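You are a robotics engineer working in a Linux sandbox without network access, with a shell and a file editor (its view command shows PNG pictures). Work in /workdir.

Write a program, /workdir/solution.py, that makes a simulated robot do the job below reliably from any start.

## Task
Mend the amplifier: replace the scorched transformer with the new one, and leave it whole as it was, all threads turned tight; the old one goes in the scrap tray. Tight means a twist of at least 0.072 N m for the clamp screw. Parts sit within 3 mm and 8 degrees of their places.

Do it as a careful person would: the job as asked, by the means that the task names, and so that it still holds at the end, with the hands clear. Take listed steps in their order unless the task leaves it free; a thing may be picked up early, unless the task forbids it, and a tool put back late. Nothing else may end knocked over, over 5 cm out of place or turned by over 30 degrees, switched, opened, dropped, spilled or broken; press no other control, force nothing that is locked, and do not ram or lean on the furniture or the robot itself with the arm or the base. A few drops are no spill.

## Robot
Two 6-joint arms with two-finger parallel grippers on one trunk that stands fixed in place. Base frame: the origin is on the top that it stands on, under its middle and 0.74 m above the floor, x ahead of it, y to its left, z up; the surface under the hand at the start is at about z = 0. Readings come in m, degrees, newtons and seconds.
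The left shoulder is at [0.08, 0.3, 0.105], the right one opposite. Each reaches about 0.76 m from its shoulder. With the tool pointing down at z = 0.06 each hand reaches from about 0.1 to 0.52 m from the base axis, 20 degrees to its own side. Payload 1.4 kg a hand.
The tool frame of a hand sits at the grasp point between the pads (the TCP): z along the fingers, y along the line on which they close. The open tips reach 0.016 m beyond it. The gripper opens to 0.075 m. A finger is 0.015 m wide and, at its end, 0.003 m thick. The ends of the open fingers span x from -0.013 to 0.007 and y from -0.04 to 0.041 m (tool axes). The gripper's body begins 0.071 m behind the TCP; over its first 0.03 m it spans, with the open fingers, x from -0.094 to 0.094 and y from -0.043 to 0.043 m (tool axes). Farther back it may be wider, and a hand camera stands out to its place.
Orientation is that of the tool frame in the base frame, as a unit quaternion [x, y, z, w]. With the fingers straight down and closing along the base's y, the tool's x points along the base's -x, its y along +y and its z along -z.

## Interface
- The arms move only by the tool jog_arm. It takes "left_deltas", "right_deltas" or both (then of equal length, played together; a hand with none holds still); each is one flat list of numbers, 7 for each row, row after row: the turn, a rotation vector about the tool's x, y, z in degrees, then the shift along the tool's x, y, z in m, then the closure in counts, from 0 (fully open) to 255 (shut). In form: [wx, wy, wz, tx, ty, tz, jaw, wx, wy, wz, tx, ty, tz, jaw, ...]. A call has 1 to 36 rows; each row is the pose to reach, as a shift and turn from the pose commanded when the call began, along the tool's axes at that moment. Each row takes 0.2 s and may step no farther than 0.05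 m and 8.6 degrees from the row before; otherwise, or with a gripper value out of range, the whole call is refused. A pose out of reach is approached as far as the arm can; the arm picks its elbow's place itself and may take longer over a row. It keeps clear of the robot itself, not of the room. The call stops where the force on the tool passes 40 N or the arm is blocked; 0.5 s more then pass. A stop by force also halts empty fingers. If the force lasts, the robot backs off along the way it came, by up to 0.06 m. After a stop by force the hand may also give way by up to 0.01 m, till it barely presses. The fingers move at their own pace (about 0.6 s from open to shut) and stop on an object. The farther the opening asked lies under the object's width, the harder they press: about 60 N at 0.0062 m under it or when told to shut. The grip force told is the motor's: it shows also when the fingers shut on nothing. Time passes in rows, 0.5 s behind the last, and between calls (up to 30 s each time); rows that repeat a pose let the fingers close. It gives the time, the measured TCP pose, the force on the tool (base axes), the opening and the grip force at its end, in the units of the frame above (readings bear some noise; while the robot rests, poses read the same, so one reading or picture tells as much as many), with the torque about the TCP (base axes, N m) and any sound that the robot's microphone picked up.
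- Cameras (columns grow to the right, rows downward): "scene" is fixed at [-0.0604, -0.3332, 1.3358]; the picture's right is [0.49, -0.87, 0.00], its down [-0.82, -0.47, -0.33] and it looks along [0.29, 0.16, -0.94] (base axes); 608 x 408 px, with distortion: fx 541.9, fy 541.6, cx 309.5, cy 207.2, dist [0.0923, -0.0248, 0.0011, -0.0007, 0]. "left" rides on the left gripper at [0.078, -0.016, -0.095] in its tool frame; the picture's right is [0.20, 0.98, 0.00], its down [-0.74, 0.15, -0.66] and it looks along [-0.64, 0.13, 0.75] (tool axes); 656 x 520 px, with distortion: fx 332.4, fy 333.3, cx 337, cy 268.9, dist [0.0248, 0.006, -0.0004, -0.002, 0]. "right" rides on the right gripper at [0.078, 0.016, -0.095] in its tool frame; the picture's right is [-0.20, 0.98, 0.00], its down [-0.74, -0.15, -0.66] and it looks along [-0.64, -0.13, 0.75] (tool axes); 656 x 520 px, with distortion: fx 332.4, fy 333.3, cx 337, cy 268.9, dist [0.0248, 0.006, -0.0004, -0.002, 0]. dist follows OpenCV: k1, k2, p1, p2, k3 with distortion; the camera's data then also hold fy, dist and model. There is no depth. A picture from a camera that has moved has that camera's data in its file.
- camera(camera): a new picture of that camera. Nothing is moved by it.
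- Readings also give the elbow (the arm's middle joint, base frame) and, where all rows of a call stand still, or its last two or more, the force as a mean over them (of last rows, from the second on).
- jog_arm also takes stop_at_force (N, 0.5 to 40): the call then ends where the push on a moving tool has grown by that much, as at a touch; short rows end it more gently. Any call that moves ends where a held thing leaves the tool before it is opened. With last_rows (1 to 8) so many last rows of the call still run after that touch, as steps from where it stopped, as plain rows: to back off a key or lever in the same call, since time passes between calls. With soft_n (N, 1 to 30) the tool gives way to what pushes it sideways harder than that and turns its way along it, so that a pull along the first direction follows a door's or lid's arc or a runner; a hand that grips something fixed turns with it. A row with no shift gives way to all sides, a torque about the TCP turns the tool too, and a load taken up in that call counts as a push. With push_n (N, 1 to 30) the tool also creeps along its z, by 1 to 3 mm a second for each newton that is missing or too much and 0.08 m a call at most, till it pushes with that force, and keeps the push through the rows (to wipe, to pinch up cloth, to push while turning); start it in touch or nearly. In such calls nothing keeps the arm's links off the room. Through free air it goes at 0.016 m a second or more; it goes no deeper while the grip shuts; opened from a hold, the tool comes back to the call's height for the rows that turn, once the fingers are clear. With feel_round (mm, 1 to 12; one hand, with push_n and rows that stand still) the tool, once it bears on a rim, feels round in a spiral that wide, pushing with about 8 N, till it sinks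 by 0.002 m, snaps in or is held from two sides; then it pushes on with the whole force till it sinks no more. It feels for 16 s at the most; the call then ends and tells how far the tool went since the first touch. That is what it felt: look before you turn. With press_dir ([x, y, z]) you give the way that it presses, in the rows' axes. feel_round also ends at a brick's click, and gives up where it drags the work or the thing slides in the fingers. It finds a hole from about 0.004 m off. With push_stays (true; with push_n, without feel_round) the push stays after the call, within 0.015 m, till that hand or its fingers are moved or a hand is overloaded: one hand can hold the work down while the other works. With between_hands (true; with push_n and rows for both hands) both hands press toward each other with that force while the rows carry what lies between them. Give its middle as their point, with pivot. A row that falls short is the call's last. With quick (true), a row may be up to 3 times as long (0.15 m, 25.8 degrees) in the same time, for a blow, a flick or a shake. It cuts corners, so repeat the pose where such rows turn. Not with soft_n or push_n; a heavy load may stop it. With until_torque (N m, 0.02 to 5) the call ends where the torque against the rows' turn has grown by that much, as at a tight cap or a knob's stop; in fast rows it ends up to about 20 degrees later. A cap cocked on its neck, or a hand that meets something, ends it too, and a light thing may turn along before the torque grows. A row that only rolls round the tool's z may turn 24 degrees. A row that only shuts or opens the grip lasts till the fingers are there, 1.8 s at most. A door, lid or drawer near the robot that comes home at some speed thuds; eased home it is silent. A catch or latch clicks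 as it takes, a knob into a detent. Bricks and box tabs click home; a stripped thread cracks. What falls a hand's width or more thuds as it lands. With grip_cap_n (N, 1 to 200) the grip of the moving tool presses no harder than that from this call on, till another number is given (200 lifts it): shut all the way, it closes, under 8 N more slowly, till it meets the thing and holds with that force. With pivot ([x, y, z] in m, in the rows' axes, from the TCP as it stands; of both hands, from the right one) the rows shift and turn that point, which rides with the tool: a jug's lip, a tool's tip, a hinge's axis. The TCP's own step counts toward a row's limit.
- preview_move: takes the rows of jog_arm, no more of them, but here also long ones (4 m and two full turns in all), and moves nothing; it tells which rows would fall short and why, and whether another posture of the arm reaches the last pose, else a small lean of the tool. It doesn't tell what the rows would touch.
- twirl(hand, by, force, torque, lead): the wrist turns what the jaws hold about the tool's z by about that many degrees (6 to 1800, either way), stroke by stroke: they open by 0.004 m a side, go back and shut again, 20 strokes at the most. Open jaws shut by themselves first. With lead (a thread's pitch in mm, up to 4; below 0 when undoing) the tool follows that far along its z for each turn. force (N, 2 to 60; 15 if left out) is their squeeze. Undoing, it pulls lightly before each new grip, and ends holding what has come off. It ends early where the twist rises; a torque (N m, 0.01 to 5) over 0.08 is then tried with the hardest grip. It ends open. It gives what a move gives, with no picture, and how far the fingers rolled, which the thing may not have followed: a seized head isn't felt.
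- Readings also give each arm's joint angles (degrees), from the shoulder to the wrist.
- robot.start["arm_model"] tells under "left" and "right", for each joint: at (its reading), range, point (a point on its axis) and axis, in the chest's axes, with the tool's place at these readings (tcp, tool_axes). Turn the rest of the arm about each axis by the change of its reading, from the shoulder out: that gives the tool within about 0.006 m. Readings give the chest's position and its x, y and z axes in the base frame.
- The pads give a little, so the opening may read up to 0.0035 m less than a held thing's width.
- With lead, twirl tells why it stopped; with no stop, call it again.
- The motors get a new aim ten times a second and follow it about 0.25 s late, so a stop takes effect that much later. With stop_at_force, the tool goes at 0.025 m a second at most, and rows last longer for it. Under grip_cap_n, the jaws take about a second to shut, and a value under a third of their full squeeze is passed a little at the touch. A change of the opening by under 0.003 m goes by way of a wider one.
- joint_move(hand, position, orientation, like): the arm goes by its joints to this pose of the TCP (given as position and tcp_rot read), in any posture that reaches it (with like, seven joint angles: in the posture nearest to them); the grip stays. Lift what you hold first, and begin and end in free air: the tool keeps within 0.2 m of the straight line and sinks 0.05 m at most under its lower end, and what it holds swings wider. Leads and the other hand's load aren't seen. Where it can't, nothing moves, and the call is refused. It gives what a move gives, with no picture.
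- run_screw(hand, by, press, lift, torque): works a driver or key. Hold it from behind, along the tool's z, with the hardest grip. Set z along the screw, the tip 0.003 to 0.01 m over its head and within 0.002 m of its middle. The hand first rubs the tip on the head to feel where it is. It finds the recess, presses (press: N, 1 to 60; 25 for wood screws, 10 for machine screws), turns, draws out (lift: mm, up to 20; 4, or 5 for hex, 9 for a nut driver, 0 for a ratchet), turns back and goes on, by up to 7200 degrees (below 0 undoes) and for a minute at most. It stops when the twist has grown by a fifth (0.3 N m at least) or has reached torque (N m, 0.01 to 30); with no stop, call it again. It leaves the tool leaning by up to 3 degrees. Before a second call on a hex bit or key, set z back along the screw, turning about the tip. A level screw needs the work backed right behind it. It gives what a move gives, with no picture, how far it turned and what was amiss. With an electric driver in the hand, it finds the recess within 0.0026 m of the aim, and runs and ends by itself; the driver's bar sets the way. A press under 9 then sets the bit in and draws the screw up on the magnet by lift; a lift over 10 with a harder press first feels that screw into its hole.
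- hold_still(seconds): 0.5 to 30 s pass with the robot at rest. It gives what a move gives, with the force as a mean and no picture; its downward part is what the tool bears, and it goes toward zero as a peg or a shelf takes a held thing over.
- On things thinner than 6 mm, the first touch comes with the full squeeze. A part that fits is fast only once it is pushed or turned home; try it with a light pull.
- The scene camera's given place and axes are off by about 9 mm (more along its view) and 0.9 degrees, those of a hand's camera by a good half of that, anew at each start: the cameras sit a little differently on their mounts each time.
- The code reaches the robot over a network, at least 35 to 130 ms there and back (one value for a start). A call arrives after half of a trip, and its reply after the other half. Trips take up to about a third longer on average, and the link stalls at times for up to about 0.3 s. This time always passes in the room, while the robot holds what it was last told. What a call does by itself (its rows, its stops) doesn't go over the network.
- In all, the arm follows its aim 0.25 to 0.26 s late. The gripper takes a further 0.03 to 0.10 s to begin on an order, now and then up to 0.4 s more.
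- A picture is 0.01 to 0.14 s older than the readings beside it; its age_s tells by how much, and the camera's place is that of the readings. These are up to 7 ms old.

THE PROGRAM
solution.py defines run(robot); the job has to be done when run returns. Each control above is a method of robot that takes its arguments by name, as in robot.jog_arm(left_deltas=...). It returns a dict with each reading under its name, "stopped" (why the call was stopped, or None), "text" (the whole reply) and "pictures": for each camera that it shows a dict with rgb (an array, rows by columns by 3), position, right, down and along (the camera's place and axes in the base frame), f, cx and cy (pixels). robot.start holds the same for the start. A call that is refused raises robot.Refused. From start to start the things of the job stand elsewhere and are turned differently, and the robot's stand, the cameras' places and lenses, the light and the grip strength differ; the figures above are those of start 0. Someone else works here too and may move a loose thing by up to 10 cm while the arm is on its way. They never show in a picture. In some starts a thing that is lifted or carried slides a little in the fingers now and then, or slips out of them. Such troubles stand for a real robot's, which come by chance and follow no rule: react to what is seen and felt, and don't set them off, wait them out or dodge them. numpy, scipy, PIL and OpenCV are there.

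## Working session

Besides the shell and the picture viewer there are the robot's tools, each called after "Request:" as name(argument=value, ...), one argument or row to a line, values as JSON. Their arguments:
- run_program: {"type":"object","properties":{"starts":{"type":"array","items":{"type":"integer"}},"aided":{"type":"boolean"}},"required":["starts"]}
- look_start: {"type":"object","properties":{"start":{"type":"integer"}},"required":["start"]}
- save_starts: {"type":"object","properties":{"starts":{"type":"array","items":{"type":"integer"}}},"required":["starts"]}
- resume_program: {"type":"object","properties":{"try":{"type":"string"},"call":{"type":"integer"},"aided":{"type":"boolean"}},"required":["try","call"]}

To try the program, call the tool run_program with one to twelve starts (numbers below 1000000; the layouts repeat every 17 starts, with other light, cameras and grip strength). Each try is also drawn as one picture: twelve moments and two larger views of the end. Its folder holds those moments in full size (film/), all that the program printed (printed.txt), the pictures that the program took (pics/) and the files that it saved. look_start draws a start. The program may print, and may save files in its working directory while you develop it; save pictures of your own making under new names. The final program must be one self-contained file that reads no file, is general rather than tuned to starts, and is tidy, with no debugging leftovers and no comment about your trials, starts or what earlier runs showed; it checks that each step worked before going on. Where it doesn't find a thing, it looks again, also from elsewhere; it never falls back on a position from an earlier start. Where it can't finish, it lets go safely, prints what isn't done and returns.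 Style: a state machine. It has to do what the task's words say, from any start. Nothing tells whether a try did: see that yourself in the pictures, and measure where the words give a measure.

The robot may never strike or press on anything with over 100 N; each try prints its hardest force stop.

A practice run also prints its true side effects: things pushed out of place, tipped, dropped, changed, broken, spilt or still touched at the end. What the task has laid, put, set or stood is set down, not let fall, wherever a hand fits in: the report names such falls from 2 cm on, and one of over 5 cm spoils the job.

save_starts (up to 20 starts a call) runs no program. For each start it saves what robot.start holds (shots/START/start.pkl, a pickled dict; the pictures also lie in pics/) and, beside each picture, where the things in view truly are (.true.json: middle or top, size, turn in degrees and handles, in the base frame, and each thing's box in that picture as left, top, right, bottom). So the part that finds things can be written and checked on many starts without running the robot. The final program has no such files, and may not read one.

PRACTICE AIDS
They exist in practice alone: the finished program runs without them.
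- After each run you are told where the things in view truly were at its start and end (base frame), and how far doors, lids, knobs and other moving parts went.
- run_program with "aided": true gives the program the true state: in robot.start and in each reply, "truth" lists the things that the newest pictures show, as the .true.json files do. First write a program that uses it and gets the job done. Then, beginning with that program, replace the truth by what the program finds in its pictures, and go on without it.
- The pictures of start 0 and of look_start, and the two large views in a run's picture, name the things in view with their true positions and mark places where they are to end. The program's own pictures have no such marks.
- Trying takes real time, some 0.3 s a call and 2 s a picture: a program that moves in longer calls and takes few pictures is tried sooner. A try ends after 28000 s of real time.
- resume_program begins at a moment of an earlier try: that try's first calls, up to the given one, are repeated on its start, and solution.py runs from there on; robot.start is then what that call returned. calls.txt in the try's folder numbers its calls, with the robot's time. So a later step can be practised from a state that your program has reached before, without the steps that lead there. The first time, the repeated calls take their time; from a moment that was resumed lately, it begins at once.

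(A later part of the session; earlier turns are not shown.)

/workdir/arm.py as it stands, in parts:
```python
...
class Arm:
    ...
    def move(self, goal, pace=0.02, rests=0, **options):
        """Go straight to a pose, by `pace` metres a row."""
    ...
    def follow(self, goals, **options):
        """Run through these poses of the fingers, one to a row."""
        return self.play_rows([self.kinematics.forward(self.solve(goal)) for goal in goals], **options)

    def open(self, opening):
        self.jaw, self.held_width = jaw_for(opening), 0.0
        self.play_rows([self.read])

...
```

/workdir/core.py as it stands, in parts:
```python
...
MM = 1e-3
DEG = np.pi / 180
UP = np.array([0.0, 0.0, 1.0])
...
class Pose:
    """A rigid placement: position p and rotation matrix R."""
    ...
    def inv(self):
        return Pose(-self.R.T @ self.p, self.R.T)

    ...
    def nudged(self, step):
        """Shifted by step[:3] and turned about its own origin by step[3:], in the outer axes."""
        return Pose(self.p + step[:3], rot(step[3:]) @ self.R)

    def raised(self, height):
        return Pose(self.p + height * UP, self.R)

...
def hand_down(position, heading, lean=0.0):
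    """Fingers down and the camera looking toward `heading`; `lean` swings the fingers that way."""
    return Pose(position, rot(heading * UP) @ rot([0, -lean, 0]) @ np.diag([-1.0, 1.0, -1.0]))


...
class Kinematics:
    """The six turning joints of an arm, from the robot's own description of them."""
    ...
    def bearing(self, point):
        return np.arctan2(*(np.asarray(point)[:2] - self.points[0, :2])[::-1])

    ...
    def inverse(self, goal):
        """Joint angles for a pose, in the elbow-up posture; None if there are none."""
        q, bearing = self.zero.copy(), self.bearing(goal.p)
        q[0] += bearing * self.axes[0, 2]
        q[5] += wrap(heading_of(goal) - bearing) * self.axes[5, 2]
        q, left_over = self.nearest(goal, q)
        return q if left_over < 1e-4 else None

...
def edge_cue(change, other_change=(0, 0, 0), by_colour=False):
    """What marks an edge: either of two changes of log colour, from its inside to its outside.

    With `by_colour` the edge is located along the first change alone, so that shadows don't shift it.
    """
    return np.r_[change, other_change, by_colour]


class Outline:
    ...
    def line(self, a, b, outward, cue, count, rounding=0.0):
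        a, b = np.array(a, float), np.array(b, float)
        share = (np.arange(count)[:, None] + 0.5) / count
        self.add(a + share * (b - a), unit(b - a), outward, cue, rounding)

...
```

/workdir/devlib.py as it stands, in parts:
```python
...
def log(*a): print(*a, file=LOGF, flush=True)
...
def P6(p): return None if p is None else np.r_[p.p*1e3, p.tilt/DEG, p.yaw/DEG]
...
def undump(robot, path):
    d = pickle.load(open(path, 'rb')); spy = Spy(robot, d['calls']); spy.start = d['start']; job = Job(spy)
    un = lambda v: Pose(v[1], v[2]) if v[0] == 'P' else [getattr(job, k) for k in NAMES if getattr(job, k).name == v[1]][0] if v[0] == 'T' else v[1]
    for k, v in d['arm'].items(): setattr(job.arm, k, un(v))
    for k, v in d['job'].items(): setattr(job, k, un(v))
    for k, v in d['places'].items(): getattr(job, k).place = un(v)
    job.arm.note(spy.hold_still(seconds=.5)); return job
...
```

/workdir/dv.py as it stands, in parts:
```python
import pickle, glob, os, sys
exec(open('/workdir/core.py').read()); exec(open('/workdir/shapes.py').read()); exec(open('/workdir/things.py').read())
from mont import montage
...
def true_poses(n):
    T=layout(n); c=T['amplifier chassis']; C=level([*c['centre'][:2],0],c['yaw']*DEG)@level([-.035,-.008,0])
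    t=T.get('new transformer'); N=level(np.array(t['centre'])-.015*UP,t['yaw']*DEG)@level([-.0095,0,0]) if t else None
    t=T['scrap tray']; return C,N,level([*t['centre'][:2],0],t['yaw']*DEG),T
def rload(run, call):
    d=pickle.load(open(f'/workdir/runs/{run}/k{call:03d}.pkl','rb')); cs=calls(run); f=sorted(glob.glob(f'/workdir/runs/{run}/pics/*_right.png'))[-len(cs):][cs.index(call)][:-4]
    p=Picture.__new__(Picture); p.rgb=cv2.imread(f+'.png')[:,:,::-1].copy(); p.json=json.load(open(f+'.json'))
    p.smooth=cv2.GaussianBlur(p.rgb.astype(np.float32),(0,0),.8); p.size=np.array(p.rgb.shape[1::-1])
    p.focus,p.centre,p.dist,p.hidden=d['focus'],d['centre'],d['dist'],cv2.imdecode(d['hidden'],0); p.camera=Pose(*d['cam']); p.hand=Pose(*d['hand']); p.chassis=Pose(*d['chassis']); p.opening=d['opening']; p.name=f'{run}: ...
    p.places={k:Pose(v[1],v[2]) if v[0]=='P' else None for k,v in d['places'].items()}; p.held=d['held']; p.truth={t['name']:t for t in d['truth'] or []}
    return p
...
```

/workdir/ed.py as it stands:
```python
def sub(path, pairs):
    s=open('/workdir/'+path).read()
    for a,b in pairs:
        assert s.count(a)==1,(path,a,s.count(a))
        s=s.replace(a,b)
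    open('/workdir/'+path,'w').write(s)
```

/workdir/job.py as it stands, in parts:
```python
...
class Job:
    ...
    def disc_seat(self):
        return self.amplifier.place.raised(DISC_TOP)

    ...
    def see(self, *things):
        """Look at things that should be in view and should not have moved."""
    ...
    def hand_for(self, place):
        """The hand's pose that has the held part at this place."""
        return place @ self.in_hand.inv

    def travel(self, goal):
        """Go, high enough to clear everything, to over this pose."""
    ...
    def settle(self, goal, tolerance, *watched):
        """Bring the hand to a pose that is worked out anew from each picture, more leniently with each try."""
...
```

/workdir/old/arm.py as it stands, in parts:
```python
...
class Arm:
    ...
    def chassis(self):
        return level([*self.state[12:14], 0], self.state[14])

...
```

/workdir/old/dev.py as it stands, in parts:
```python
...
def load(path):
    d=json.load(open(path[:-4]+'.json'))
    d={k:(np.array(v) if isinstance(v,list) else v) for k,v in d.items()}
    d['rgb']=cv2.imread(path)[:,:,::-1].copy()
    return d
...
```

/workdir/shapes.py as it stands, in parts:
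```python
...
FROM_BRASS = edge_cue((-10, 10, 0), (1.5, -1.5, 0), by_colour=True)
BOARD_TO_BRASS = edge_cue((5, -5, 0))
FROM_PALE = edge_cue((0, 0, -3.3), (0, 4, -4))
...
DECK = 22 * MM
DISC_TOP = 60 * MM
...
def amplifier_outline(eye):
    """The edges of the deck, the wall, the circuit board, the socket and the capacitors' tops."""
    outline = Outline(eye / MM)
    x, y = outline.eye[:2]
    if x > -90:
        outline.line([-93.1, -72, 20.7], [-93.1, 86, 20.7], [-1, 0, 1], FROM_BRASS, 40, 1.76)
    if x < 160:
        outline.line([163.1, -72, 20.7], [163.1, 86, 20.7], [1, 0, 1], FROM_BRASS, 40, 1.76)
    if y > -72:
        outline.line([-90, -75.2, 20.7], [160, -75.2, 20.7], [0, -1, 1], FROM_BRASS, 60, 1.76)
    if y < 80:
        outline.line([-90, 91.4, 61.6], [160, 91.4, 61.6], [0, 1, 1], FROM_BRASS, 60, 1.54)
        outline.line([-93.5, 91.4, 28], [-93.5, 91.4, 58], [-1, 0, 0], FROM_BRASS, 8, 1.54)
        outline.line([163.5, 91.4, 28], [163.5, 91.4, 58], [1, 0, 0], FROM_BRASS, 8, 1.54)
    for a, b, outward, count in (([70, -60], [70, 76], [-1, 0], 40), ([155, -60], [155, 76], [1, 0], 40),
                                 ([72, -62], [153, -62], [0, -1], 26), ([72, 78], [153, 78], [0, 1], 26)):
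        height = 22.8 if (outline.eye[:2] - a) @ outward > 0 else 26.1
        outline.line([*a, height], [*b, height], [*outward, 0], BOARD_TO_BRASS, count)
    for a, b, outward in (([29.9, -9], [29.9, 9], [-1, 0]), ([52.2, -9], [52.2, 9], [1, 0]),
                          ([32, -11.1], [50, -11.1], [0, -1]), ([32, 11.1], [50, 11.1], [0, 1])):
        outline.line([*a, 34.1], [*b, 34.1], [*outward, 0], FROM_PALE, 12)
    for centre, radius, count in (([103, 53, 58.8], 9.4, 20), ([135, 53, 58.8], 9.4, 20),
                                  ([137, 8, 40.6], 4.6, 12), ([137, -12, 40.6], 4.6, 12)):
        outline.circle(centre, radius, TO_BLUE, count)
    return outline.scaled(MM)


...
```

```bash
cd /workdir && mkdir -p bak/v024 && cp core.py shapes.py things.py arm.py job.py bak/v024/ && python3 - <<'E'
from ed import sub
sub('shapes.py',[
("BOARD_TO_BRASS =", "FROM_YELLOW = edge_cue((0, -4, 4), by_colour=True)\nBOARD_TO_BRASS ="),
("""    if y < 80:
        outline.line([-90, 91.4, 61.6], [160, 91.4, 61.6], [0, 1, 1], FROM_BRASS, 60, 1.54)
        outline.line([-93.5, 91.4, 28], [-93.5, 91.4, 58], [-1, 0, 0], FROM_BRASS, 8, 1.54)
        outline.line([163.5, 91.4, 28], [163.5, 91.4, 58], [1, 0, 0], FROM_BRASS, 8, 1.54)
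""","""    if y < -82:
        outline.line([-90, -75.2, 2], [160, -75.2, 2], [0, -1, -1], FROM_BRASS, 40, 1.4)
    if y < 80:
        outline.line([-90, 91.4, 61.6], [160, 91.4, 61.6], [0, 1, 1], FROM_YELLOW, 60, 1.31)
        outline.line([-93.5, 91.4, 28], [-93.5, 91.4, 58], [-1, 0, 0], FROM_YELLOW, 8, 1.48)
        outline.line([163.5, 91.4, 28], [163.5, 91.4, 58], [1, 0, 0], FROM_YELLOW, 8, 1.48)
""")])
E
cat > exp.py <<'E'
def run(robot):
    job = undump(robot, '/workdir/runs/024_start32/job_204.pkl'); arm = job.arm
    job.travel(job.hand_for(job.disc_seat())); job.see(job.amplifier)
    rng = np.random.default_rng(1)
    for k in range(24):
        rho = (1.5, 2.5, 0)[k % 3] * MM
        a = (k // 3) * 135 * DEG
        off = np.array([0.1 + 1.7 * np.cos(a), 1.2 + 1.7 * np.sin(a), 0]) * MM
        seat = lambda: job.disc_seat() @ Pose(off)
        try:
            job.settle(lambda: job.hand_for(seat().raised(9 * MM)), (0.7 * MM, 0.7 * MM, 2 * MM), job.amplifier)
        except Trouble: pass
        pre = P6(job.amplifier.place.inv @ job.disc.place)
        goals = []
        for i in range(1, 29):
            r = rho * min(1, i / 2, max(0, 26 - i) / 2)
            goals.append(job.hand_for(seat().nudged(np.r_[r * np.cos(i * np.pi / 4), r * np.sin(i * np.pi / 4), 7.5 * MM - 9.5 * MM * min(1, i / 27), 0, 0, 0])))
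        st = arm.follow(goals, stop_at_force=15)
        job.see(job.amplifier)
        post = P6(job.amplifier.place.inv @ job.disc.place)
        t = [t for t in job.robot.truth if t['name'] == 'clamp disc'][0]
        log('TRIAL rho', rho / MM, 'miss', pre[:2] - [.1, 1.2], round(np.hypot(*(pre[:2] - [.1, 1.2])), 1), 'post', post[:2] - [.1, 1.2], post[2:4], 'true', t['centre'][2], t['tilt'], st, job.in_hand.p * 1e3, round(180 - job.in_hand.tilt / DEG, 1))
        arm.move(job.hand_for(job.disc_seat().raised(14 * MM)), pace=5 * MM); job.see(job.amplifier)
E
sh mk
```

```text
(no output)
```

Request:
resume_program(
  try="024_start32",
  call=204,
  aided=true,
)

```text
start 32: the program ran to its end; ended at 506 s after 288 calls; force stops 0; side effects: ps disc is still touched; picture: runs/025_start32/film.png
truly, at the start (base frame, m): amplifier chassis middle [0.353, -0.117, 0.031], turned -102.0 degrees; new transformer middle [0.372, -0.327, 0.024], turned 41.0 degrees; clamp disc middle [0.353, -0.082, 0.053], turned -102.0 degrees; clamp screw middle [0.353, -0.082, 0.052], turned -102.0 degrees; scorched transformer middle [0.351, -0.091, 0.037], turned -102.0 degrees; scrap top [0.311, 0.161, 0.004], turned -66.0 degrees; yellow test lead middle [0.32, 0.32, 0.003]; spares board middle [0.322, -0.413, 0.011], turned -86.0 degrees; red test lead middle [0.319, 0.43, 0.003]; scrap tray middle [0.311, 0.161, 0.015], turned -66.0 degrees; cross screwdriver middle [0.326, -0.475, 0.024], turned 4.0 degrees; leaflet middle [0.591, -0.18, 0.133], turned -90.0 degrees; yellow plug middle [0.196, 0.293, 0.007], turned -90.0 degrees; yellow plug middle [0.196, 0.347, 0.007], turned -90.0 degrees; blue test lead middle [0.319, -0.61, 0.003];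 yellow polishing cloth middle [0.519, 0.61, 0.017], its own corners [[0.501, 0.616, 0.001], [0.475, 0.54, 0.001], [0.579, 0.601, 0.001], [0.61, 0.663, 0.001]], 22% lying open
truly, at the end (base frame, m): amplifier chassis middle [0.354, -0.117, 0.031], turned -102.0 degrees; new transformer middle [0.352, -0.091, 0.037], turned -103.0 degrees; clamp disc middle [0.351, -0.082, 0.06], turned -100.0 degrees; clamp screw middle [0.351, -0.082, 0.059], turned 74.0 degrees; scorched transformer middle [0.301, 0.152, 0.019], turned -106.0 degrees; scrap top [0.311, 0.161, 0.004], turned -66.0 degrees; red test lead middle [0.319, 0.43, 0.003]; yellow test lead middle [0.32, 0.32, 0.003]; red plug middle [0.206, 0.403, 0.007], turned -90.0 degrees; yellow plug middle [0.196, 0.347, 0.007], turned -90.0 degrees; yellow plug middle [0.196, 0.293, 0.007], turned -90.0 degrees; leaflet middle [0.591, -0.18, 0.133], turned -90.0 degrees; scrap tray middle [0.311, 0.161, 0.015], turned -66.0 degrees; yellow polishing cloth middle [0.519, 0.61, 0.017], its own corners [[0.501, 0.616, 0.001], [0.475, 0.54, 0.001], [0.579, 0.601, 0.001], [0.61, 0.663, 0.001]], 22% lying open; spares board middle [0.322, -0.413, 0.011], turned -86.0 degrees; cross screwdriver middle [0.326, -0.475, 0.024], turned 4.0 degrees
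```

```bash
cd /workdir && grep TRIAL runs/025_start32/log.txt | sed 's/  */ /g; s/\[ /[/g; s/ \]/]/g' | sort -s -k3,3; head -40 runs/025_start32/log.txt | sed 's/  */ /g' | cut -c1-230
```

```text
TRIAL rho 0.0 miss [1.3 0.2] 1.3 post [1.7 -0.4] [65.2 0.2] true 0.059 1 True [2.6 -0.7 8.6] 3.5
TRIAL rho 0.0 miss [0.2 0.2] 0.3 post [0.3 -0.2] [64.9 0.5] true 0.059 0 False [3. -0.7 8.7] 7.8
TRIAL rho 0.0 miss [1.1 -2.7] 2.9 post [1.1 -2.7] [68.5 0.5] true 0.062 0 False [3. -0.7 8.6] 7.7
TRIAL rho 0.0 miss [4.7 -2.2] 5.2 post [1.8 0.6] [65.5 0.3] true 0.06 0 True [3. -0.7 8.6] 7.6
TRIAL rho 0.0 miss [-0.9 -1.8] 2.0 post [-1.4 -0.9] [65. 0.2] true 0.059 0 True [3. -0.7 8.7] 7.5
TRIAL rho 0.0 miss [1.8 -1.8] 2.6 post [0.9 -1.2] [65.1 0.2] true 0.059 0 True [3. -0.7 8.6] 7.1
TRIAL rho 0.0 miss [1. 0.8] 1.3 post [1.5 1.1] [65. 0.4] true 0.059 0 True [3. -0.7 8.7] 7.4
TRIAL rho 0.0 miss [-0.1 -2.2] 2.2 post [-1. -1.5] [65. 0.2] true 0.059 0 True [2.9 -0.7 8.7] 7.0
TRIAL rho 1.5 miss [2.1 0.5] 2.2 post [2.8 1.1] [65.1 1.5] true 0.059 0 True [2.9 -0.7 8.9] 3.4
TRIAL rho 1.5 miss [-1.5 0.6] 1.6 post [-0.1 -0.5] [62.8 4.5] true 0.056 5 False [3.1 -0.6 8.2] 6.4
TRIAL rho 1.5 miss [1. -2.5] 2.7 post [1. -2.5] [66.8 0.4] true 0.061 0 False [3. -0.7 8.6] 7.7
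TRIAL rho 1.5 miss [2.9 -0.3] 2.9 post [2.3 0.7] [64.9 0.3] true 0.059 0 False [3. -0.7 8.6] 7.7
TRIAL rho 1.5 miss [-0.4 -2.7] 2.7 post [-0.7 0.3] [62.6 0.2] true 0.057 0 False [3. -0.7 8.8] 7.5
TRIAL rho 1.5 miss [2.1 -1.8] 2.8 post [2.4 -2.] [68.7 0.3] true 0.063 0 False [3. -0.7 8.7] 7.5
TRIAL rho 1.5 miss [0.8 0.5] 1.0 post [0.8 0.5] [67.4 0.3] true 0.061 0 False [3. -0.6 8.6] 7.1
TRIAL rho 1.5 miss [-0.2 -2.2] 2.3 post [-0.3 -2.2] [68.4 0.6] true 0.062 1 False [3. -0.7 8.7] 7.2
TRIAL rho 2.5 miss [2. 0.7] 2.1 post [-1.2 -0.3] [65. 1.3] true 0.059 1 True [2.6 -0.7 8.7] 3.4
TRIAL rho 2.5 miss [-0.9 1.3] 1.6 post [-0.2 -0.1] [62.6 0.7] true 0.057 1 False [3. -0.7 8.6] 7.7
TRIAL rho 2.5 miss [-0.1 -2.] 2.1 post [-0.1 -2.] [66.9 0.4] true 0.061 0 False [3. -0.7 8.6] 7.7
TRIAL rho 2.5 miss [1.6 -0.] 1.6 post [-0.2 0.5] [62.5 0.6] true 0.057 1 False [3. -0.7 8.7] 7.7
TRIAL rho 2.5 miss [-0.2 -1.2] 1.3 post [-0.6 -0.9] [65.7 0.4] true 0.06 0 False [3. -0.7 8.8] 7.3
TRIAL rho 2.5 miss [1.8 -1.4] 2.3 post [1.8 -1.4] [69. 0.5] true 0.063 0 False [3. -0.7 8.7] 7.5
TRIAL rho 2.5 miss [0.7 1.9] 2.0 post [0.8 1.6] [67. 0.5] true 0.061 0 False [2.9 -0.7 8.7] 7.1
TRIAL rho 2.5 miss [-0.7 -1.5] 1.7 post [-0.8 -1.5] [68. 0.4] true 0.062 0 False [3. -0.7 8.7] 7.3
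 205 t289 rows 1 {'seconds': 0.5} F [-1.3 -1.1 -1.4] Tz -0.01 w 46.8 25.0 
 206 t290 rows 3 F [5.6 4.9 1.5] Tz -0.03 w 46.8 25.5 
 207 t292 rows 6 F [3.6 2.8 0.9] Tz 0.01 w 46.8 25.4 
 L208 tip [-4.7 -9.6 91.1] cla 52/64 [-0.1 -0.1 0.1 0.5 0. 0. ] | amp 237/271 [ 9.8 -1.3 0.9 1.5 -0.4 0.5] HELD in [ 2.3 -0.8 9.1] at [ -3.2 -11.6 99.2 2. -0.9] TRUE [340. -76. 93.] 2 -102.0
 209 t294 rows 6 {'stop_at_force': 15} F [-0.1 -0.1 0.1] Tz 0.01 w 46.8 25.1 
 L210 tip [ 0.4 1.5 62.6] cla 54/64 [-0.1 0. 0.3 0.2 0.3 0. ] | amp 159/185 [ 1.1 -1.1 -0.3 -0. -0. -0.3] HELD in [ 2.4 -0.7 8.9] at [ 1.8 -0.4 71. 0.2 0.2] TRUE [351. -83. 65.] 0 -101.0
 211 t295 rows 2 {'stop_at_force': 15} F [-3.4 -1.1 0.1] Tz -0.01 w 46.8 25.5 
 L212 tip [ 0.9 3.7 60.3] cla 52/64 [-0. 0. -0. 0.1 -0.1 0. ] | amp 171/197 [-0.1 0.1 -0.4 -0. 0. 0. ] HELD in [ 2.4 -0.7 8.9] at [ 2.2 1.7 68.8 0.2 0.2] TRUE [353. -84. 63.] 0 -101.0
 213 t301 rows 28 {'stop_at_force': 15} F [-4.2 -3.5 -1.5] Tz 0.02 w 46.8 25.7 stopped in row 27 (right hand): the force on the tool changed by as mu
 L214 tip [ 1.3 4.7 56.7] cla 56/64 [-0.4 -0.1 -0. 0. -0.8 -0. ] | amp 159/185 [-0.9 1.1 -0.2 0. 0.1 0.1] HELD in [ 2.9 -0.7 8.9] at [ 2.9 2.3 65.1 1.5 0.4] TRUE [354. -85. 59.] 0 -101.0
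TRIAL rho 1.5 miss [2.1 0.5] 2.2 post [2.8 1.1] [65.1 1.5] true 0.059 0 True [ 2.9 -0.7 8.9] 3.4
 215 t302 rows 3 F [-0.5 -1.1 -0.8] Tz 0.02 w 46.8 24.8 
 L216 tip [-2. 2.5 64.2] cla 57/64 [-0. -0. -0. -0.1 -0.1 0. ] | amp 174/201 [ 0.1 -0.3 0.3 0.1 -0.1 -0. ] HELD in [ 2.9 -0.7 8.9] at [-0.5 0.3 72.6 0.2 -0.3] TRUE [352. -81. 67.] 2 -102.0
 217 t303 rows 2 {'stop_at_force': 15} F [1.2 0.5 0.7] Tz 0.01 w 46.8 25.1 
 L218 tip [-0.1 2.6 60.5] cla 55/64 [ 0. 0. -0. -0.1 -0.1 0. ] | amp 169/199 [ 0.1 0.1 0.3 -0. -0. 0. ] HELD in [ 2.9 -0.6 8.9] at [ 1.3 0.4 68.9 0.5 -0.4] TRUE [352. -83. 63.] 2 -102.0
 219 t304 rows 2 {'stop_at_force': 15} F [3.8 3.1 0.2] Tz -0.04 w 46.8 25.3 
 L220 tip [ 0.5 4. 60.8] cla 57/64 [ 0.1 -0. -0.1 0. -0.1 -0. ] | amp 164/189 [ 0.1 -0. -0. 0. -0.1 0.1] HELD in [ 2.8 -0.7 9.1] at [ 2.1 1.9 69.1 0.4 0.4] TRUE [353. -84. 63.] 2 -101.0
 221 t311 rows 28 {'stop_at_force': 15} F [-1. -0.6 1.5] Tz -0.04 w 46.8 25.6 stopped in row 28 (right hand): the force on the tool changed by as mu
 L222 tip [-2.8 2.8 56.4] cla 57/64 [ 0.2 -0. 0.3 0.2 0.5 0. ] | amp 155/172 [-0.1 0.3 -0.7 0.1 -0. 0.2] HELD in [ 2.6 -0.7 8.7] at [-1.1 0.9 65. 1.3 -0. ] TRUE [353. -81. 59.] 1 -101.0
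TRIAL rho 2.5 miss [2. 0.7] 2.1 post [-1.2 -0.3] [65. 1.3] true 0.059 1 True [ 2.6 -0.7 8.7] 3.4
 223 t312 rows 2 F [-0.6 -1.2 -0.6] Tz 0.05 w 46.8 25.7 
 L224 tip [-0.8 2.4 63.2] cla 57/64 [-0.1 -0. 0.1 0.5 -0.1 -0. ] | amp 171/199 [-0.1 0.3 0.5 0.1 -0.1 -0. ] HELD in [ 2.7 -0.8 8.7] at [ 0.7 0.4 71.8 0.5 -0. ] TRUE [352. -82. 66.] 0 -101.0
 225 t313 rows 2 {'stop_at_force': 15} F [ 0.1 -1.4 0. ] Tz -0.01 w 46.8 24.7 
 L226 tip [ 0. 3.3 61.4] cla 57/64 [ 0.2 0.1 -0.1 -0.5 0.2 -0. ] | amp 173/201 [ 0.3 -0. -0.2 0.1 -0.1 -0. ] HELD in [ 2.5 -0.7 8.8] at [ 1.4 1.4 70. 0.4 0.1] TRUE [353. -83. 64.] 1 -101.0
 227 t319 rows 28 {'stop_at_force': 15} F [-2.1 -1.2 -0.1] Tz -0.06 w 46.8 24.6 stopped in row 27 (right hand): the force on the tool changed by as mu
 L228 tip [ 0.4 2.8 56.5] cla 55/64 [-0.1 -0. 0.1 0. 0.4 -0. ] | amp 166/189 [-0.3 0.3 -0.3 0. -0. 0. ] HELD in [ 2.6 -0.7 8.6] at [ 1.8 0.8 65.2 0.2 -0.1] TRUE [352. -84. 59.] 1 -101.0
TRIAL rho 0.0 miss [1.3 0.2] 1.3 post [ 1.7 -0.4] [65.2 0.2] true 0.059 1 True [ 2.6 -0.7 8.6] 3.5
 229 t320 rows 2 F [-6. -3.8 -3.1] Tz 0.05 w 46.8 24.6 
 L230 tip [-1.7 3. 64.7] cla 55/64 [ 0.1 0. -0.1 -0.1 0.1 -0. ] | amp 175/203 [-0.1 -0.3 -0.2 -0. -0.1 0. ] HELD in [ 2.5 -0.7 8.7] at [-0.3 1.1 73.2 0.3 -0.1] TRUE [352. -82. 67.] 1 -101.0
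 231 t322 rows 2 {'stop_at_force': 15} F [ 0.2 0.1 -0.4] Tz -0.01 w 46.8 24.9 
 L232 tip [-2.5 3.6 61.7] cla 56/64 [-0.3 -0.1 0.3 0.5 -0. 0. ] | amp 166/189 [ 0.5 0.2 -0. 0.1 -0.2 -0.1] HELD in [ 2.8 -0.8 8.5] at [-0.9 1.4 70.5 0.4 0. ] TRUE [353. -81. 64.] 1 -101.0
 233 t323 rows 2 {'stop_at_force': 15} F [-2.3 -1.6 -0.7] Tz 0.02 w 46.8 25.7 
 L234 tip [-3. 4. 59.4] cla 57/64 [ 0. -0. -0.1 -0. -0.3 -0. ] | amp 159/181 [-0. -0. 0.2 0. -0. 0. ] HELD in [ 2.7 -0.8 8.6] at [-1.4 1.8 68.1 0.4 0. ] TRUE [354. -81. 62.] 1 -101.0
 235 t329 rows 28 {'stop_at_force': 15} F [2.5 1.2 7.7] Tz -0.04 w 46.8 25.6 
 L236 tip [-1.5 3.2 53.7] cla 62/64 [-0.4 0.1 0.3 0.8 -4.7 0. ] | amp 156/179 [ 0.6 -0.1 -0.6 0. -0. 0.1] HELD in [ 3.1 -0.6 8.2] at [-0. 0.7 62.8 4.5 0. ] TRUE [353. -82. 56.] 5 -100.0
TRIAL rho 1.5 miss [-1.5 0.6] 1.6 post [-0.1 -0.5] [62.8 4.5] true 0.056 5 False [ 3.1 -0.6 8.2] 6.4
 237 t330 rows 4 F [-3. -1.3 -1.2] Tz -0.01 w 46.8 25.2 
 L238 tip [-2.5 4.8 60.2] cla 61/64 [ 0.2 -0. -0.4 -0.1 -0.5 0. ] | amp 165/195 [-0.7 -0.4 0.2 -0. 0. 0.1] HELD in [ 2.9 -0.7 8.7] at [-1.3 3.1 69. 1. 0.2] TRUE [355. -81. 63.] 1 -100.0
 239 t332 rows 2 {'stop_at_force': 15} F [-2.9 -1.9 -0.8] Tz -0.02 w 46.8 25.8 
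 L240 tip [-2. 4.1 59.8] cla 60/64 [ 0. 0. -0. 0.1 -0.1 0. ] | amp 167/198 [ 0.1 0.2 0.2 0.1 -0.1 -0. ] HELD in [ 2.8 -0.7 8.7] at [-0.8 2.5 68.6 0.3 -0.1] TRUE [354. -81. 63.] 0 -100.0
```

```bash
cd /workdir && sed -n 41,110p runs/025_start32/log.txt | sed 's/  */ /g; s/\[ /[/g; s/ \]/]/g' | cut -c1-230; python3 - <<'E'
import pickle,numpy as np
d=pickle.load(open('/workdir/runs/024_start32/job_204.pkl','rb'))
print(np.degrees(d['arm']['q'][1]), d['start']['arm_model']['right']['range'], np.degrees(d['arm']['state'][1][:6]))
E
```

```text
 241 t338 rows 28 {'stop_at_force': 15} F [4.1 1.2 7.4] Tz 0.0 w 46.8 25.3 
 L242 tip [-1.4 2.7 53.7] cla 61/64 [-0.2 -0. 0.1 0.2 -0.8 -0.] | amp 152/175 [-0.5 1.1 -0.8 -0.1 -0.1 0.2] HELD in [3. -0.7 8.6] at [-0.1 1.1 62.6 0.7 0.2] TRUE [353. -82. 57.] 1 -100.0
TRIAL rho 2.5 miss [-0.9 1.3] 1.6 post [-0.2 -0.1] [62.6 0.7] true 0.057 1 False [3. -0.7 8.6] 7.7
 243 t339 rows 3 F [0.8 0. -0.6] Tz -0.01 w 46.8 25.6 
 L244 tip [-1.6 2.4 55.2] cla 61/64 [0.1 0. -0.1 -0. -0.1 -0.] | amp 155/179 [0.4 -0.5 0.5 0.1 -0.1 -0.1] HELD in [3. -0.7 8.7] at [-0.4 0.8 64. 0.6 0.2] TRUE [353. -81. 58.] 0 -100.0
 245 t340 rows 3 {'stop_at_force': 15} F [2.1 2. -0.8] Tz 0.0 w 46.8 25.1 
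 L246 tip [-1.8 2.5 55.9] cla 61/64 [0. 0. -0. -0. -0. -0.] | amp 153/181 [0.1 -0.2 0.3 0.1 -0.1 0.] HELD in [2.9 -0.7 8.7] at [-0.6 0.9 64.7 0.7 0.2] TRUE [353. -81. 59.] 0 -100.0
 247 t341 rows 3 {'stop_at_force': 15} F [6.9 4. 0.9] Tz 0.06 w 46.8 25.0 
 L248 tip [-0.3 1.1 57.] cla 61/64 [-0.1 -0. 0.1 0.2 0.2 0.] | amp 168/197 [0.3 0.3 0.2 0. -0. -0.] HELD in [3. -0.7 8.6] at [0.9 -0.5 65.9 0.6 0.] TRUE [351. -82. 60.] 0 -100.0
 249 t342 rows 3 {'stop_at_force': 15} F [0. 0.3 -1.5] Tz 0.04 w 46.8 25.6 
 L250 tip [-0.4 1.2 57.1] cla 61/64 [0. 0. -0. 0. -0. -0.] | amp 169/197 [-0.2 -0.1 -0.1 -0. 0. -0.] HELD in [3. -0.7 8.6] at [0.9 -0.4 66. 0.6 0.] TRUE [351. -82. 60.] 0 -100.0
 251 t344 rows 3 {'stop_at_force': 15} F [-2.7 -1.7 -1.9] Tz 0.06 w 46.8 25.2 
 L252 tip [-0.6 2.7 58.2] cla 61/64 [0. 0. -0.1 -0.1 -0.1 -0.] | amp 169/199 [-0.5 -0.4 -0.4 -0. 0.1 -0.] HELD in [3. -0.7 8.7] at [0.7 1.1 67. 0.9 -0.1] TRUE [353. -82. 61.] 1 -100.0
 253 t345 rows 3 {'stop_at_force': 15} F [-2.9 -2.2 -1.9] Tz 0.01 w 46.8 25.6 
 L254 tip [-0.9 3. 58.3] cla 61/64 [0. 0. -0. -0. -0. -0.] | amp 167/197 [0.2 0.2 0.1 0. -0. 0.] HELD in [3. -0.7 8.7] at [0.3 1.4 67.1 0.9 -0.1] TRUE [353. -82. 61.] 1 -100.0
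 255 t346 rows 28 {'stop_at_force': 15} F [-2.5 -1.7 -1.2] Tz 0.01 w 46.8 25.3 
 L256 tip [-0.8 2.6 56.] cla 61/64 [-0. -0. 0. -0. -0. -0.] | amp 163/191 [-0.1 0.1 -0.1 0. -0. -0.] HELD in [3. -0.7 8.7] at [0.4 1. 64.9 0.5 -0.1] TRUE [353. -82. 59.] 0 -100.0
TRIAL rho 0.0 miss [0.2 0.2] 0.3 post [0.3 -0.2] [64.9 0.5] true 0.059 0 False [3. -0.7 8.7] 7.8
 257 t347 rows 2 F [-4.4 -2.8 -1.2] Tz 0.04 w 46.8 25.3 
 L258 tip [0.7 1.2 57.2] cla 61/64 [-0. -0. 0.1 0.1 0.2 0.] | amp 171/203 [-0. 0.5 -0.1 0.1 -0. 0.] HELD in [3. -0.7 8.6] at [1.9 -0.4 66.2 0.3 -0.1] TRUE [351. -83. 60.] 0 -100.0
 259 t348 rows 2 {'stop_at_force': 15} F [2. 0.7 -0.8] Tz 0.03 w 46.8 25.9 
 L260 tip [-0.1 0.4 57.7] cla 62/64 [-0. 0. 0. 0. 0.1 0.] | amp 176/205 [-0. -0. 0.2 -0. -0. 0.1] HELD in [3. -0.7 8.6] at [1.2 -1.2 66.7 0.4 -0.] TRUE [351. -82. 61.] 0 -100.0
 261 t349 rows 2 {'stop_at_force': 15} F [0.5 0.6 -1.4] Tz -0.02 w 46.8 25.4 
 L262 tip [-0.1 0.3 57.8] cla 61/64 [-0. -0. 0. 0. 0. 0.] | amp 176/206 [-0.1 0. 0.3 0. -0. 0.] HELD in [3. -0.7 8.6] at [1.2 -1.3 66.8 0.4 -0.] TRUE [351. -82. 61.] 0 -100.0
 263 t350 rows 2 {'stop_at_force': 15} F [1.2 -0.2 -0.3] Tz 0.02 w 46.8 24.7 
 L264 tip [-0.1 0.3 57.8] cla 61/64 [0. 0. -0. -0. -0. -0.] | amp 176/206 [-0. -0. 0. 0. -0. 0.] HELD in [3. -0.7 8.6] at [1.1 -1.3 66.7 0.4 -0.] TRUE [351. -82. 61.] 0 -100.0
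 265 t351 rows 28 {'stop_at_force': 15} F [1.6 0.6 -1.2] Tz 0.01 w 46.8 25.3 
 L266 tip [-0.1 0.3 57.8] cla 61/64 [0. -0. -0. -0. -0. -0.] | amp 175/206 [0. -0. -0. 0. -0. -0.] HELD in [3. -0.7 8.6] at [1.1 -1.3 66.8 0.4 -0.] TRUE [351. -82. 61.] 0 -100.0
TRIAL rho 1.5 miss [1. -2.5] 2.7 post [1. -2.5] [66.8 0.4] true 0.061 0 False [3. -0.7 8.6] 7.7
 267 t352 rows 2 F [3.6 2.2 0.1] Tz -0.03 w 46.8 25.3 
 L268 tip [0.7 -0.3 60.5] cla 61/64 [-0. 0. 0. 0. 0. 0.] | amp 192/226 [0.2 -0.6 0.1 0. -0. -0.] HELD in [3. -0.7 8.6] at [1.9 -2. 69.5 0.6 0.] TRUE [350. -83. 63.] 1 -100.0
 269 t353 rows 2 {'stop_at_force': 15} F [0.5 0.7 0.5] Tz 0.03 w 46.8 25.6 
 L270 tip [0.4 -0.2 59.9] cla 61/64 [-0. -0. -0. 0. 0. 0.] | amp 189/222 [-0. -0.1 -0.3 0. -0.1 -0.] HELD in [3.1 -0.7 8.6] at [1.7 -1.9 68.9 0.7 0.1] TRUE [350. -83. 63.] 1 -100.0
 271 t354 rows 2 {'stop_at_force': 15} F [0.8 0.4 0.2] Tz 0.05 w 46.8 25.4 
 L272 tip [0.4 -0.2 60.] cla 61/64 [-0. 0. 0. -0. 0. -0.] | amp 188/221 [0.2 0.1 -0.1 -0. -0. -0.] HELD in [3.1 -0.7 8.6] at [1.6 -1.9 68.9 0.7 0.1] TRUE [350. -83. 63.] 1 -100.0
 273 t355 rows 2 {'stop_at_force': 15} F [-0.4 0.6 0.4] Tz -0.01 w 46.8 25.5 
 L274 tip [0.4 -0.8 58.3] cla 61/64 [-0. -0. 0.1 -0. 0.1 0.] | amp 181/214 [0.1 0.1 -0.1 0. -0. -0.] HELD in [3.1 -0.7 8.5] at [1.6 -2.4 67.4 0.2 -0.] TRUE [349. -83. 61.] 0 -100.0
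 275 t356 rows 2 {'stop_at_force': 15} F [-0.3 0.8 1.1] Tz 0.03 w 46.8 25.0 
 L276 tip [0.4 -0.8 58.3] cla 61/64 [0. 0. -0. -0. -0. -0.] | amp 182/214 [0. 0. -0. 0. -0. -0.] HELD in [3.1 -0.7 8.5] at [1.6 -2.4 67.4 0.2 -0.] TRUE [349. -83. 61.] 0 -100.0
 277 t357 rows 2 {'stop_at_force': 15} F [-0.2 0.6 1.] Tz 0.04 w 46.8 25.0 
 L278 tip [-1.2 0.8 57.9] cla 61/64 [0. 0. -0.1 0. -0.2 -0.] | amp 168/198 [-0. -0. -0. -0. -0. -0.] HELD in [3. -0.7 8.6] at [-0. -0.8 66.9 0.4 -0.] TRUE [351. -81. 61.] 0 -100.0
 279 t358 rows 28 {'stop_at_force': 15} F [-1.6 -0.6 0.3] Tz -0.01 w 46.8 26.0 
 L280 tip [-1.2 0.8 57.9] cla 61/64 [0. -0. -0. -0. -0. -0.] | amp 170/199 [-0. -0. -0. 0. -0. 0.] HELD in [3. -0.7 8.6] at [-0. -0.8 66.9 0.4 -0.] TRUE [351. -81. 61.] 0 -100.0
TRIAL rho 2.5 miss [-0.1 -2.] 2.1 post [-0.1 -2.] [66.9 0.4] true 0.061 0 False [3. -0.7 8.6] 7.7
 281 t359 rows 2 F [1.6 2.8 0.5] Tz -0.01 w 46.8 25.1 
 L282 tip [-0.4 0.1 58.6] cla 61/64 [0. -0. -0. -0. 0. -0.] | amp 177/208 [-0. 0.3 0.2 0.1 0. -0.] HELD in [3. -0.7 8.6] at [0.8 -1.5 67.6 0.3 -0.] TRUE [350. -82. 61.] 0 -100.0
 283 t360 rows 2 {'stop_at_force': 15} F [2.3 2.2 -0.2] Tz -0.01 w 46.8 25.2 
 L284 tip [-0.4 0.1 58.6] cla 61/64 [-0. 0. 0. 0.1 0. 0.] | amp 177/209 [-0. 0.1 0. 0. -0. 0.] HELD in [3. -0.7 8.6] at [0.8 -1.5 67.6 0.3 -0.] TRUE [350. -82. 61.] 0 -100.0
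 285 t361 rows 2 {'stop_at_force': 15} F [1.2 2.1 -0.2] Tz -0.02 w 46.8 25.4 
 L286 tip [-0.3 0.1 58.6] cla 61/64 [-0. -0. 0. -0. -0. -0.] | amp 177/209 [0. 0.1 -0. 0. -0. 0.] HELD in [3. -0.7 8.6] at [0.9 -1.5 67.6 0.3 -0.] TRUE [350. -82. 61.] 0 -100.0
 287 t362 rows 2 {'stop_at_force': 15} F [2.4 1.8 0.7] Tz -0.02 w 46.8 25.5 
 L288 tip [0.4 -0.5 58.8] cla 61/64 [-0. -0. 0. -0. 0.1 0.] | amp 182/215 [-0.3 -0.2 -0. -0. -0. 0.] HELD in [3.1 -0.7 8.5] at [1.6 -2.1 67.8 0.2 -0.] TRUE [350. -83. 62.] 0 -100.0
 289 t363 rows 2 {'stop_at_force': 15} F [3.6 2. -0.1] Tz -0.01 w 46.8 25.2 
 L290 tip [0.3 -0.5 58.8] cla 61/64 [-0. -0. 0. 0.1 0. 0.] | amp 183/214 [-0. -0. -0. 0. -0. 0.] HELD in [3.1 -0.7 8.5] at [1.6 -2.1 67.8 0.3 -0.] TRUE [350. -83. 62.] 0 -100.0
 291 t364 rows 2 {'stop_at_force': 15} F [-1.8 -0.6 -2.] Tz 0.01 w 46.8 26.0 
 L292 tip [0. 0.1 59.4] cla 61/64 [0. 0. -0. 0. -0.1 -0.] | amp 179/211 [-0.1 -0. -0.2 0. -0. 0.] HELD in [3.1 -0.7 8.5] at [1.2 -1.5 68.4 0.5 0.2] TRUE [350. -82. 62.] 0 -100.0
 293 t365 rows 28 {'stop_at_force': 15} F [-1.6 -0.9 -0.2] Tz 0.01 w 46.8 24.8 
 L294 tip [-0. 0.2 59.5] cla 61/64 [0. -0. -0. -0. -0. -0.] | amp 179/211 [-0. -0. -0.1 0. -0. 0.] HELD in [3. -0.7 8.6] at [1.2 -1.5 68.5 0.5 0.2] TRUE [350. -82. 62.] 0 -100.0
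TRIAL rho 0.0 miss [1.1 -2.7] 2.9 post [1.1 -2.7] [68.5 0.5] true 0.062 0 False [3. -0.7 8.6] 7.7
 295 t366 rows 2 F [-0.6 -0.2 -1.8] Tz 0.0 w 46.8 25.4 
 L296 tip [0.9 -0.7 59.7] cla 62/64 [-0. -0. 0.1 0. 0.1 0.] | amp 188/221 [0.1 0.1 0.2 0. -0. 0.] HELD in [3.1 -0.7 8.5] at [2.1 -2.4 68.7 0.4 0.2] TRUE [349. -83. 62.] 0 -100.0
 297 t367 rows 2 {'stop_at_force': 15} F [-2. -2.1 -1.2] Tz 0.01 w 46.8 25.8 
 L298 tip [0.2 0.5 60.2] cla 61/64 [0. 0. -0.1 0. -0.1 -0.] | amp 181/214 [0.2 -0.1 -0.2 -0.1 -0.1 -0.] HELD in [3. -0.7 8.6] at [1.5 -1.2 69.2 0.7 0.2] TRUE [351. -83. 63.] 1 -100.0
 299 t368 rows 2 {'stop_at_force': 15} F [-2. -0.9 -1.2] Tz 0.0 w 46.8 25.5 
 L300 tip [1. 1.8 59.1] cla 61/64 [0. -0. -0. -0.1 -0. -0.] | amp 182/217 [0.1 -0.1 0. 0.1 -0.1 0.] HELD in [3. -0.7 8.6] at [2.2 0.2 68.1 0.5 -0.2] TRUE [352. -84. 62.] 0 -100.0
 301 t369 rows 2 {'stop_at_force': 15} F [-3.7 -1.8 -1.2] Tz -0.07 w 46.8 25.1 
 L302 tip [1.7 2.4 57.5] cla 61/64 [0. 0. -0.1 -0.1 -0.1 -0.] | amp 177/209 [0.1 0. 0.2 -0. 0. 0.] HELD in [3. -0.7 8.6] at [2.9 0.8 66.4 0.4 0.1] TRUE [352. -85. 60.] 0 -100.0
 303 t370 rows 2 {'stop_at_force': 15} F [-0.2 0. -1.] Tz 0.0 w 46.8 25.2 
 L304 tip [1.8 2.4 57.6] cla 61/64 [0. 0. -0. -0. -0. -0.] | amp 177/209 [0.2 -0. -0. 0. -0.1 -0.] HELD in [3. -0.7 8.7] at [3. 0.9 66.4 0.5 0.1] TRUE [352. -85. 60.] 0 -100.0
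 305 t371 rows 2 {'stop_at_force': 15} F [-0.7 0.3 -1.3] Tz -0.02 w 46.8 25.5 
[43.69884614 41.30949678 62.72734771 80.16000878 91.48090907 28.44697334] [[-148.0, 173.0], [-88.0, 118.0], [0.0, 0.0], [2.0, 175.0], [-88.0, 88.0], [2.0, 178.0], [-118.0, 118.0]] [-0.28386217  0.02364485 -0.25270395 -2.82796233  1.18566655 -1.51235733]
```

```bash
cd /workdir && cat > t5.py <<'E'
from dv import *
import re
exec(open('arm.py').read())
st=pickle.load(open('shots/0/start.pkl','rb')); K=Kinematics(st,'right')
for n in range(17):
    C,N,T,_=true_poses(n); p=C.p
    q=K.inverse(hand_down(p+.078*UP,K.bearing(p))); q2=K.inverse(hand_down(p+.1*UP,K.bearing(p)))
    print(n,(p*1e3).round(),round(np.hypot(*(p[:2]-K.points[0,:2]))*1e3),round(C.yaw/DEG),np.degrees(q).round(),round(np.degrees(q2[3])))
for d in sorted(glob.glob('runs/02[34]_*')):
    r=os.path.basename(d); L=open(d+'/log.txt').read().split('\n'); s=None; last={}
    for l in L:
        if l.startswith('=='): s=l.split()[1]
        if l.startswith(' L'): last[s]=int(l.split()[0][1:])
    out=[]
    for s,k,h in (('SEAT_NEW','new',DECK),('SEAT_DISC','disc',DISC_TOP),('TIGHTEN','disc',DISC_TOP)):
        if s in last:
            p=rload(r,last[s]); m=p.chassis.raised(h).inv@p.places[k]; out.append('%s %s t%.1f y%.1f'%(k,(m.p*1e3).round(1),m.tilt/DEG,m.yaw/DEG))
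    print(r,' | '.join(out), [l for l in L if l.startswith('TIP')][0][4:])
E
python3 t5.py | sed 's/  */ /g; s/\[ /[/g; s/ \]/]/g'
```

```text
0 [290. -151. 0.] 274 -115 [33. 11. 103. 66. 90. 0.] 71
1 [273. -86. 0.] 302 -86 [45. 17. 96. 67. 90. 0.] 72
2 [290. -142. 0.] 279 -110 [34. 12. 102. 66. 90. 0.] 71
3 [351. -70. 0.] 371 -92 [38. 33. 73. 74. 90. 0.] 79
4 [237. -55. 0.] 302 -43 [54. 17. 96. 67. 90. 0.] 72
5 [243. -140. 0.] 243 -91 [41. 4. 111. 65. 90. 0.] 70
6 [283. -208. 0.] 241 -81 [23. 4. 111. 65. 90. 0.] 70
7 [255. -103. 0.] 277 -107 [45. 11. 103. 66. 90. 0.] 71
8 [266. -161. 0.] 248 -74 [34. 5. 110. 65. 90. 0.] 70
9 [368. -83. 0.] 377 -89 [35. 34. 71. 75. 90. 0.] 80
10 [218. -126. 0.] 235 -84 [48. 3. 113. 65. 90. 0.] 70
11 [277. -123. 0.] 280 -86 [39. 12. 102. 66. 90. 0.] 71
12 [253. -169. 0.] 233 -47 [34. 2. 113. 65. 90. 0.] 70
13 [410. -169. 0.] 373 -91 [21. 33. 72. 75. 90. 0.] 80
14 [223. -112. 0.] 249 -84 [49. 6. 109. 65. 90. 0.] 70
15 [352. -81. 0.] 365 -102 [37. 31. 75. 73. 90. 0.] 78
16 [262. -93. 0.] 290 -113 [46. 14. 99. 67. 90. 0.] 71
023_start17 new [-0.7 0.7 -0.1] t1.2 y0.5 | disc [-0.2 0.2 -0.9] t0.5 y-0.1 | disc [0.6 0.1 -0.8] t0.5 y-0.2 17.33 offsets [0. -0.3 0.5 -0.2 0.3 -2.6]
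023_start19 new [-1.1 0.7 0.2] t1.6 y-0.7 | disc [-0.4 1.1 -0.8] t0.5 y0.5 | disc [-0.3 1. -1.2] t0.5 y0.7 17.18 offsets [0. -0.2 0.7 0.4 -0.3 0.5]
023_start20 new [-0.9 0.1 -1.1] t1.5 y-0.1 | disc [0.2 1.1 -0.7] t0.5 y0.2 | disc [0. 1. -1.1] t0.6 y0.4 16.93 offsets [-0. -0.2 0.2 -1.7 0.9 -1.3]
023_start21 new [0.4 -0.2 -0.2] t1.1 y0.1 | disc [-0.2 -0.6 -0.7] t1.8 y0.2 | disc [0.4 -0.1 -1.1] t0.2 y0.2 16.8 offsets [0. -0. 0.3 0.2 2.4 0.2]
023_start25 new [141.5 162.6 -21.5] t1.2 y141.7 16.68 offsets [0.1 0.2 0.8 1.9 0.5 -2.3]
023_start31 new [-0.4 0.6 -0.8] t1.4 y0.3 | disc [0.5 0.1 -0.4] t1.1 y-0.4 | disc [0.4 0.1 -1.] t0.2 y-0.3 17.18 offsets [0.1 0.1 1. 2.3 1.9 1.5]
024_start22 new [-0.7 0.9 -0.2] t1.4 y0.3 | disc [0.2 1.1 -0.9] t0.3 y0.1 | disc [0.6 0.9 -1.4] t0.2 y0.1 17.0 offsets [-0. -0.1 0.7 -0.1 -1.6 3.1]
024_start23 new [0.4 0.4 0.] t1.1 y0.3 | disc [-0.5 1.4 -1.1] t0.4 y0.2 | disc [-0.1 -0.2 -0.9] t0.1 y0.4 16.89 offsets [-0.1 0. 0.7 1. 1.7 -3.9]
024_start24 new [-0.8 0.6 0.] t1.8 y0.6 | disc [-0.7 -0.1 -0.8] t0.4 y0.1 | disc [-0.3 0.1 -1.5] t0.2 y0.2 17.06 offsets [-0.1 0.2 -0.1 -3. -2.3 0.4]
024_start25 new [-0.3 -0.3 -0.6] t1.3 y-0.1 | disc [-1. -0.4 1.2] t2.4 y0.6 | disc [-0.4 1.2 -1.] t1.3 y0.8 16.71 offsets [0.1 0.1 0.9 1.9 0.5 -2.4]
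024_start27 new [-1.1 0.1 -0.8] t2.6 y-0.7 | disc [-0.6 -0.1 -0.5] t0.7 y-0.0 | disc [-0. 0.1 -0.9] t0.8 y0.1 17.31 offsets [0.1 -0.2 0.7 0.5 -0.9 -4.1]
024_start28 new [-0.8 0.5 -0.1] t1.7 y-0.3 | disc [-0. 0.5 -1.1] t0.2 y-0.0 | disc [-0.3 1.5 -1.4] t0.3 y0.3 17.13 offsets [0.2 0.2 0.5 0.8 -1.5 -1.7]
024_start29 new [-0.8 1.1 -0.1] t1.0 y0.6 | disc [-0.7 -0.4 0.1] t0.6 y0.1 | disc [-0.2 -0.1 -0.8] t0.8 y0.3 17.15 offsets [0.2 -0.1 1.5 2.7 1.7 -3.5]
024_start30 new [-0.3 1.2 0.2] t1.2 y0.2 | disc [-0. 0.8 -0.9] t0.5 y-0.1 | disc [-0.8 0.4 -1.] t0.2 y-0.0 16.86 offsets [-0. 0.4 -0.8 -0. -0.6 0.7]
024_start32 new [-1.1 0.4 -0.7] t2.1 y-1.3 | disc [-0.5 0.7 -0.2] t0.7 y0.3 | disc [-0.7 1.1 -1.1] t0.7 y0.5 17.24 offsets [-0.2 0.2 -0.5 -2.4 1.1 -0.8]
024_start33 new [-1.1 0.2 -0.8] t2.0 y0.7 | disc [0.2 1.3 -1.3] t1.3 y-0.3 | disc [-0. 1.5 -1.7] t1.4 y-0.3 17.07 offsets [0. 0. 0.3 0.2 1. -1.5]
024_start34 new [-0. 0.6 0.4] t1.1 y-0.5 | disc [-0.1 1.1 -0.6] t0.6 y-0.5 | disc [-0.2 1.5 -1.5] t0.3 y-0.3 17.12 offsets [0. 0.1 0.1 0.2 -0. -3.6]
024_start35 new [0.7 0.4 -0.3] t1.5 y-0.5 | disc [0.3 0.1 0.] t0.3 y0.1 | disc [0.1 1. -1.3] t0.2 y0.2 17.23 offsets [0.1 0.5 0.4 2.4 1.9 -1.2]
```

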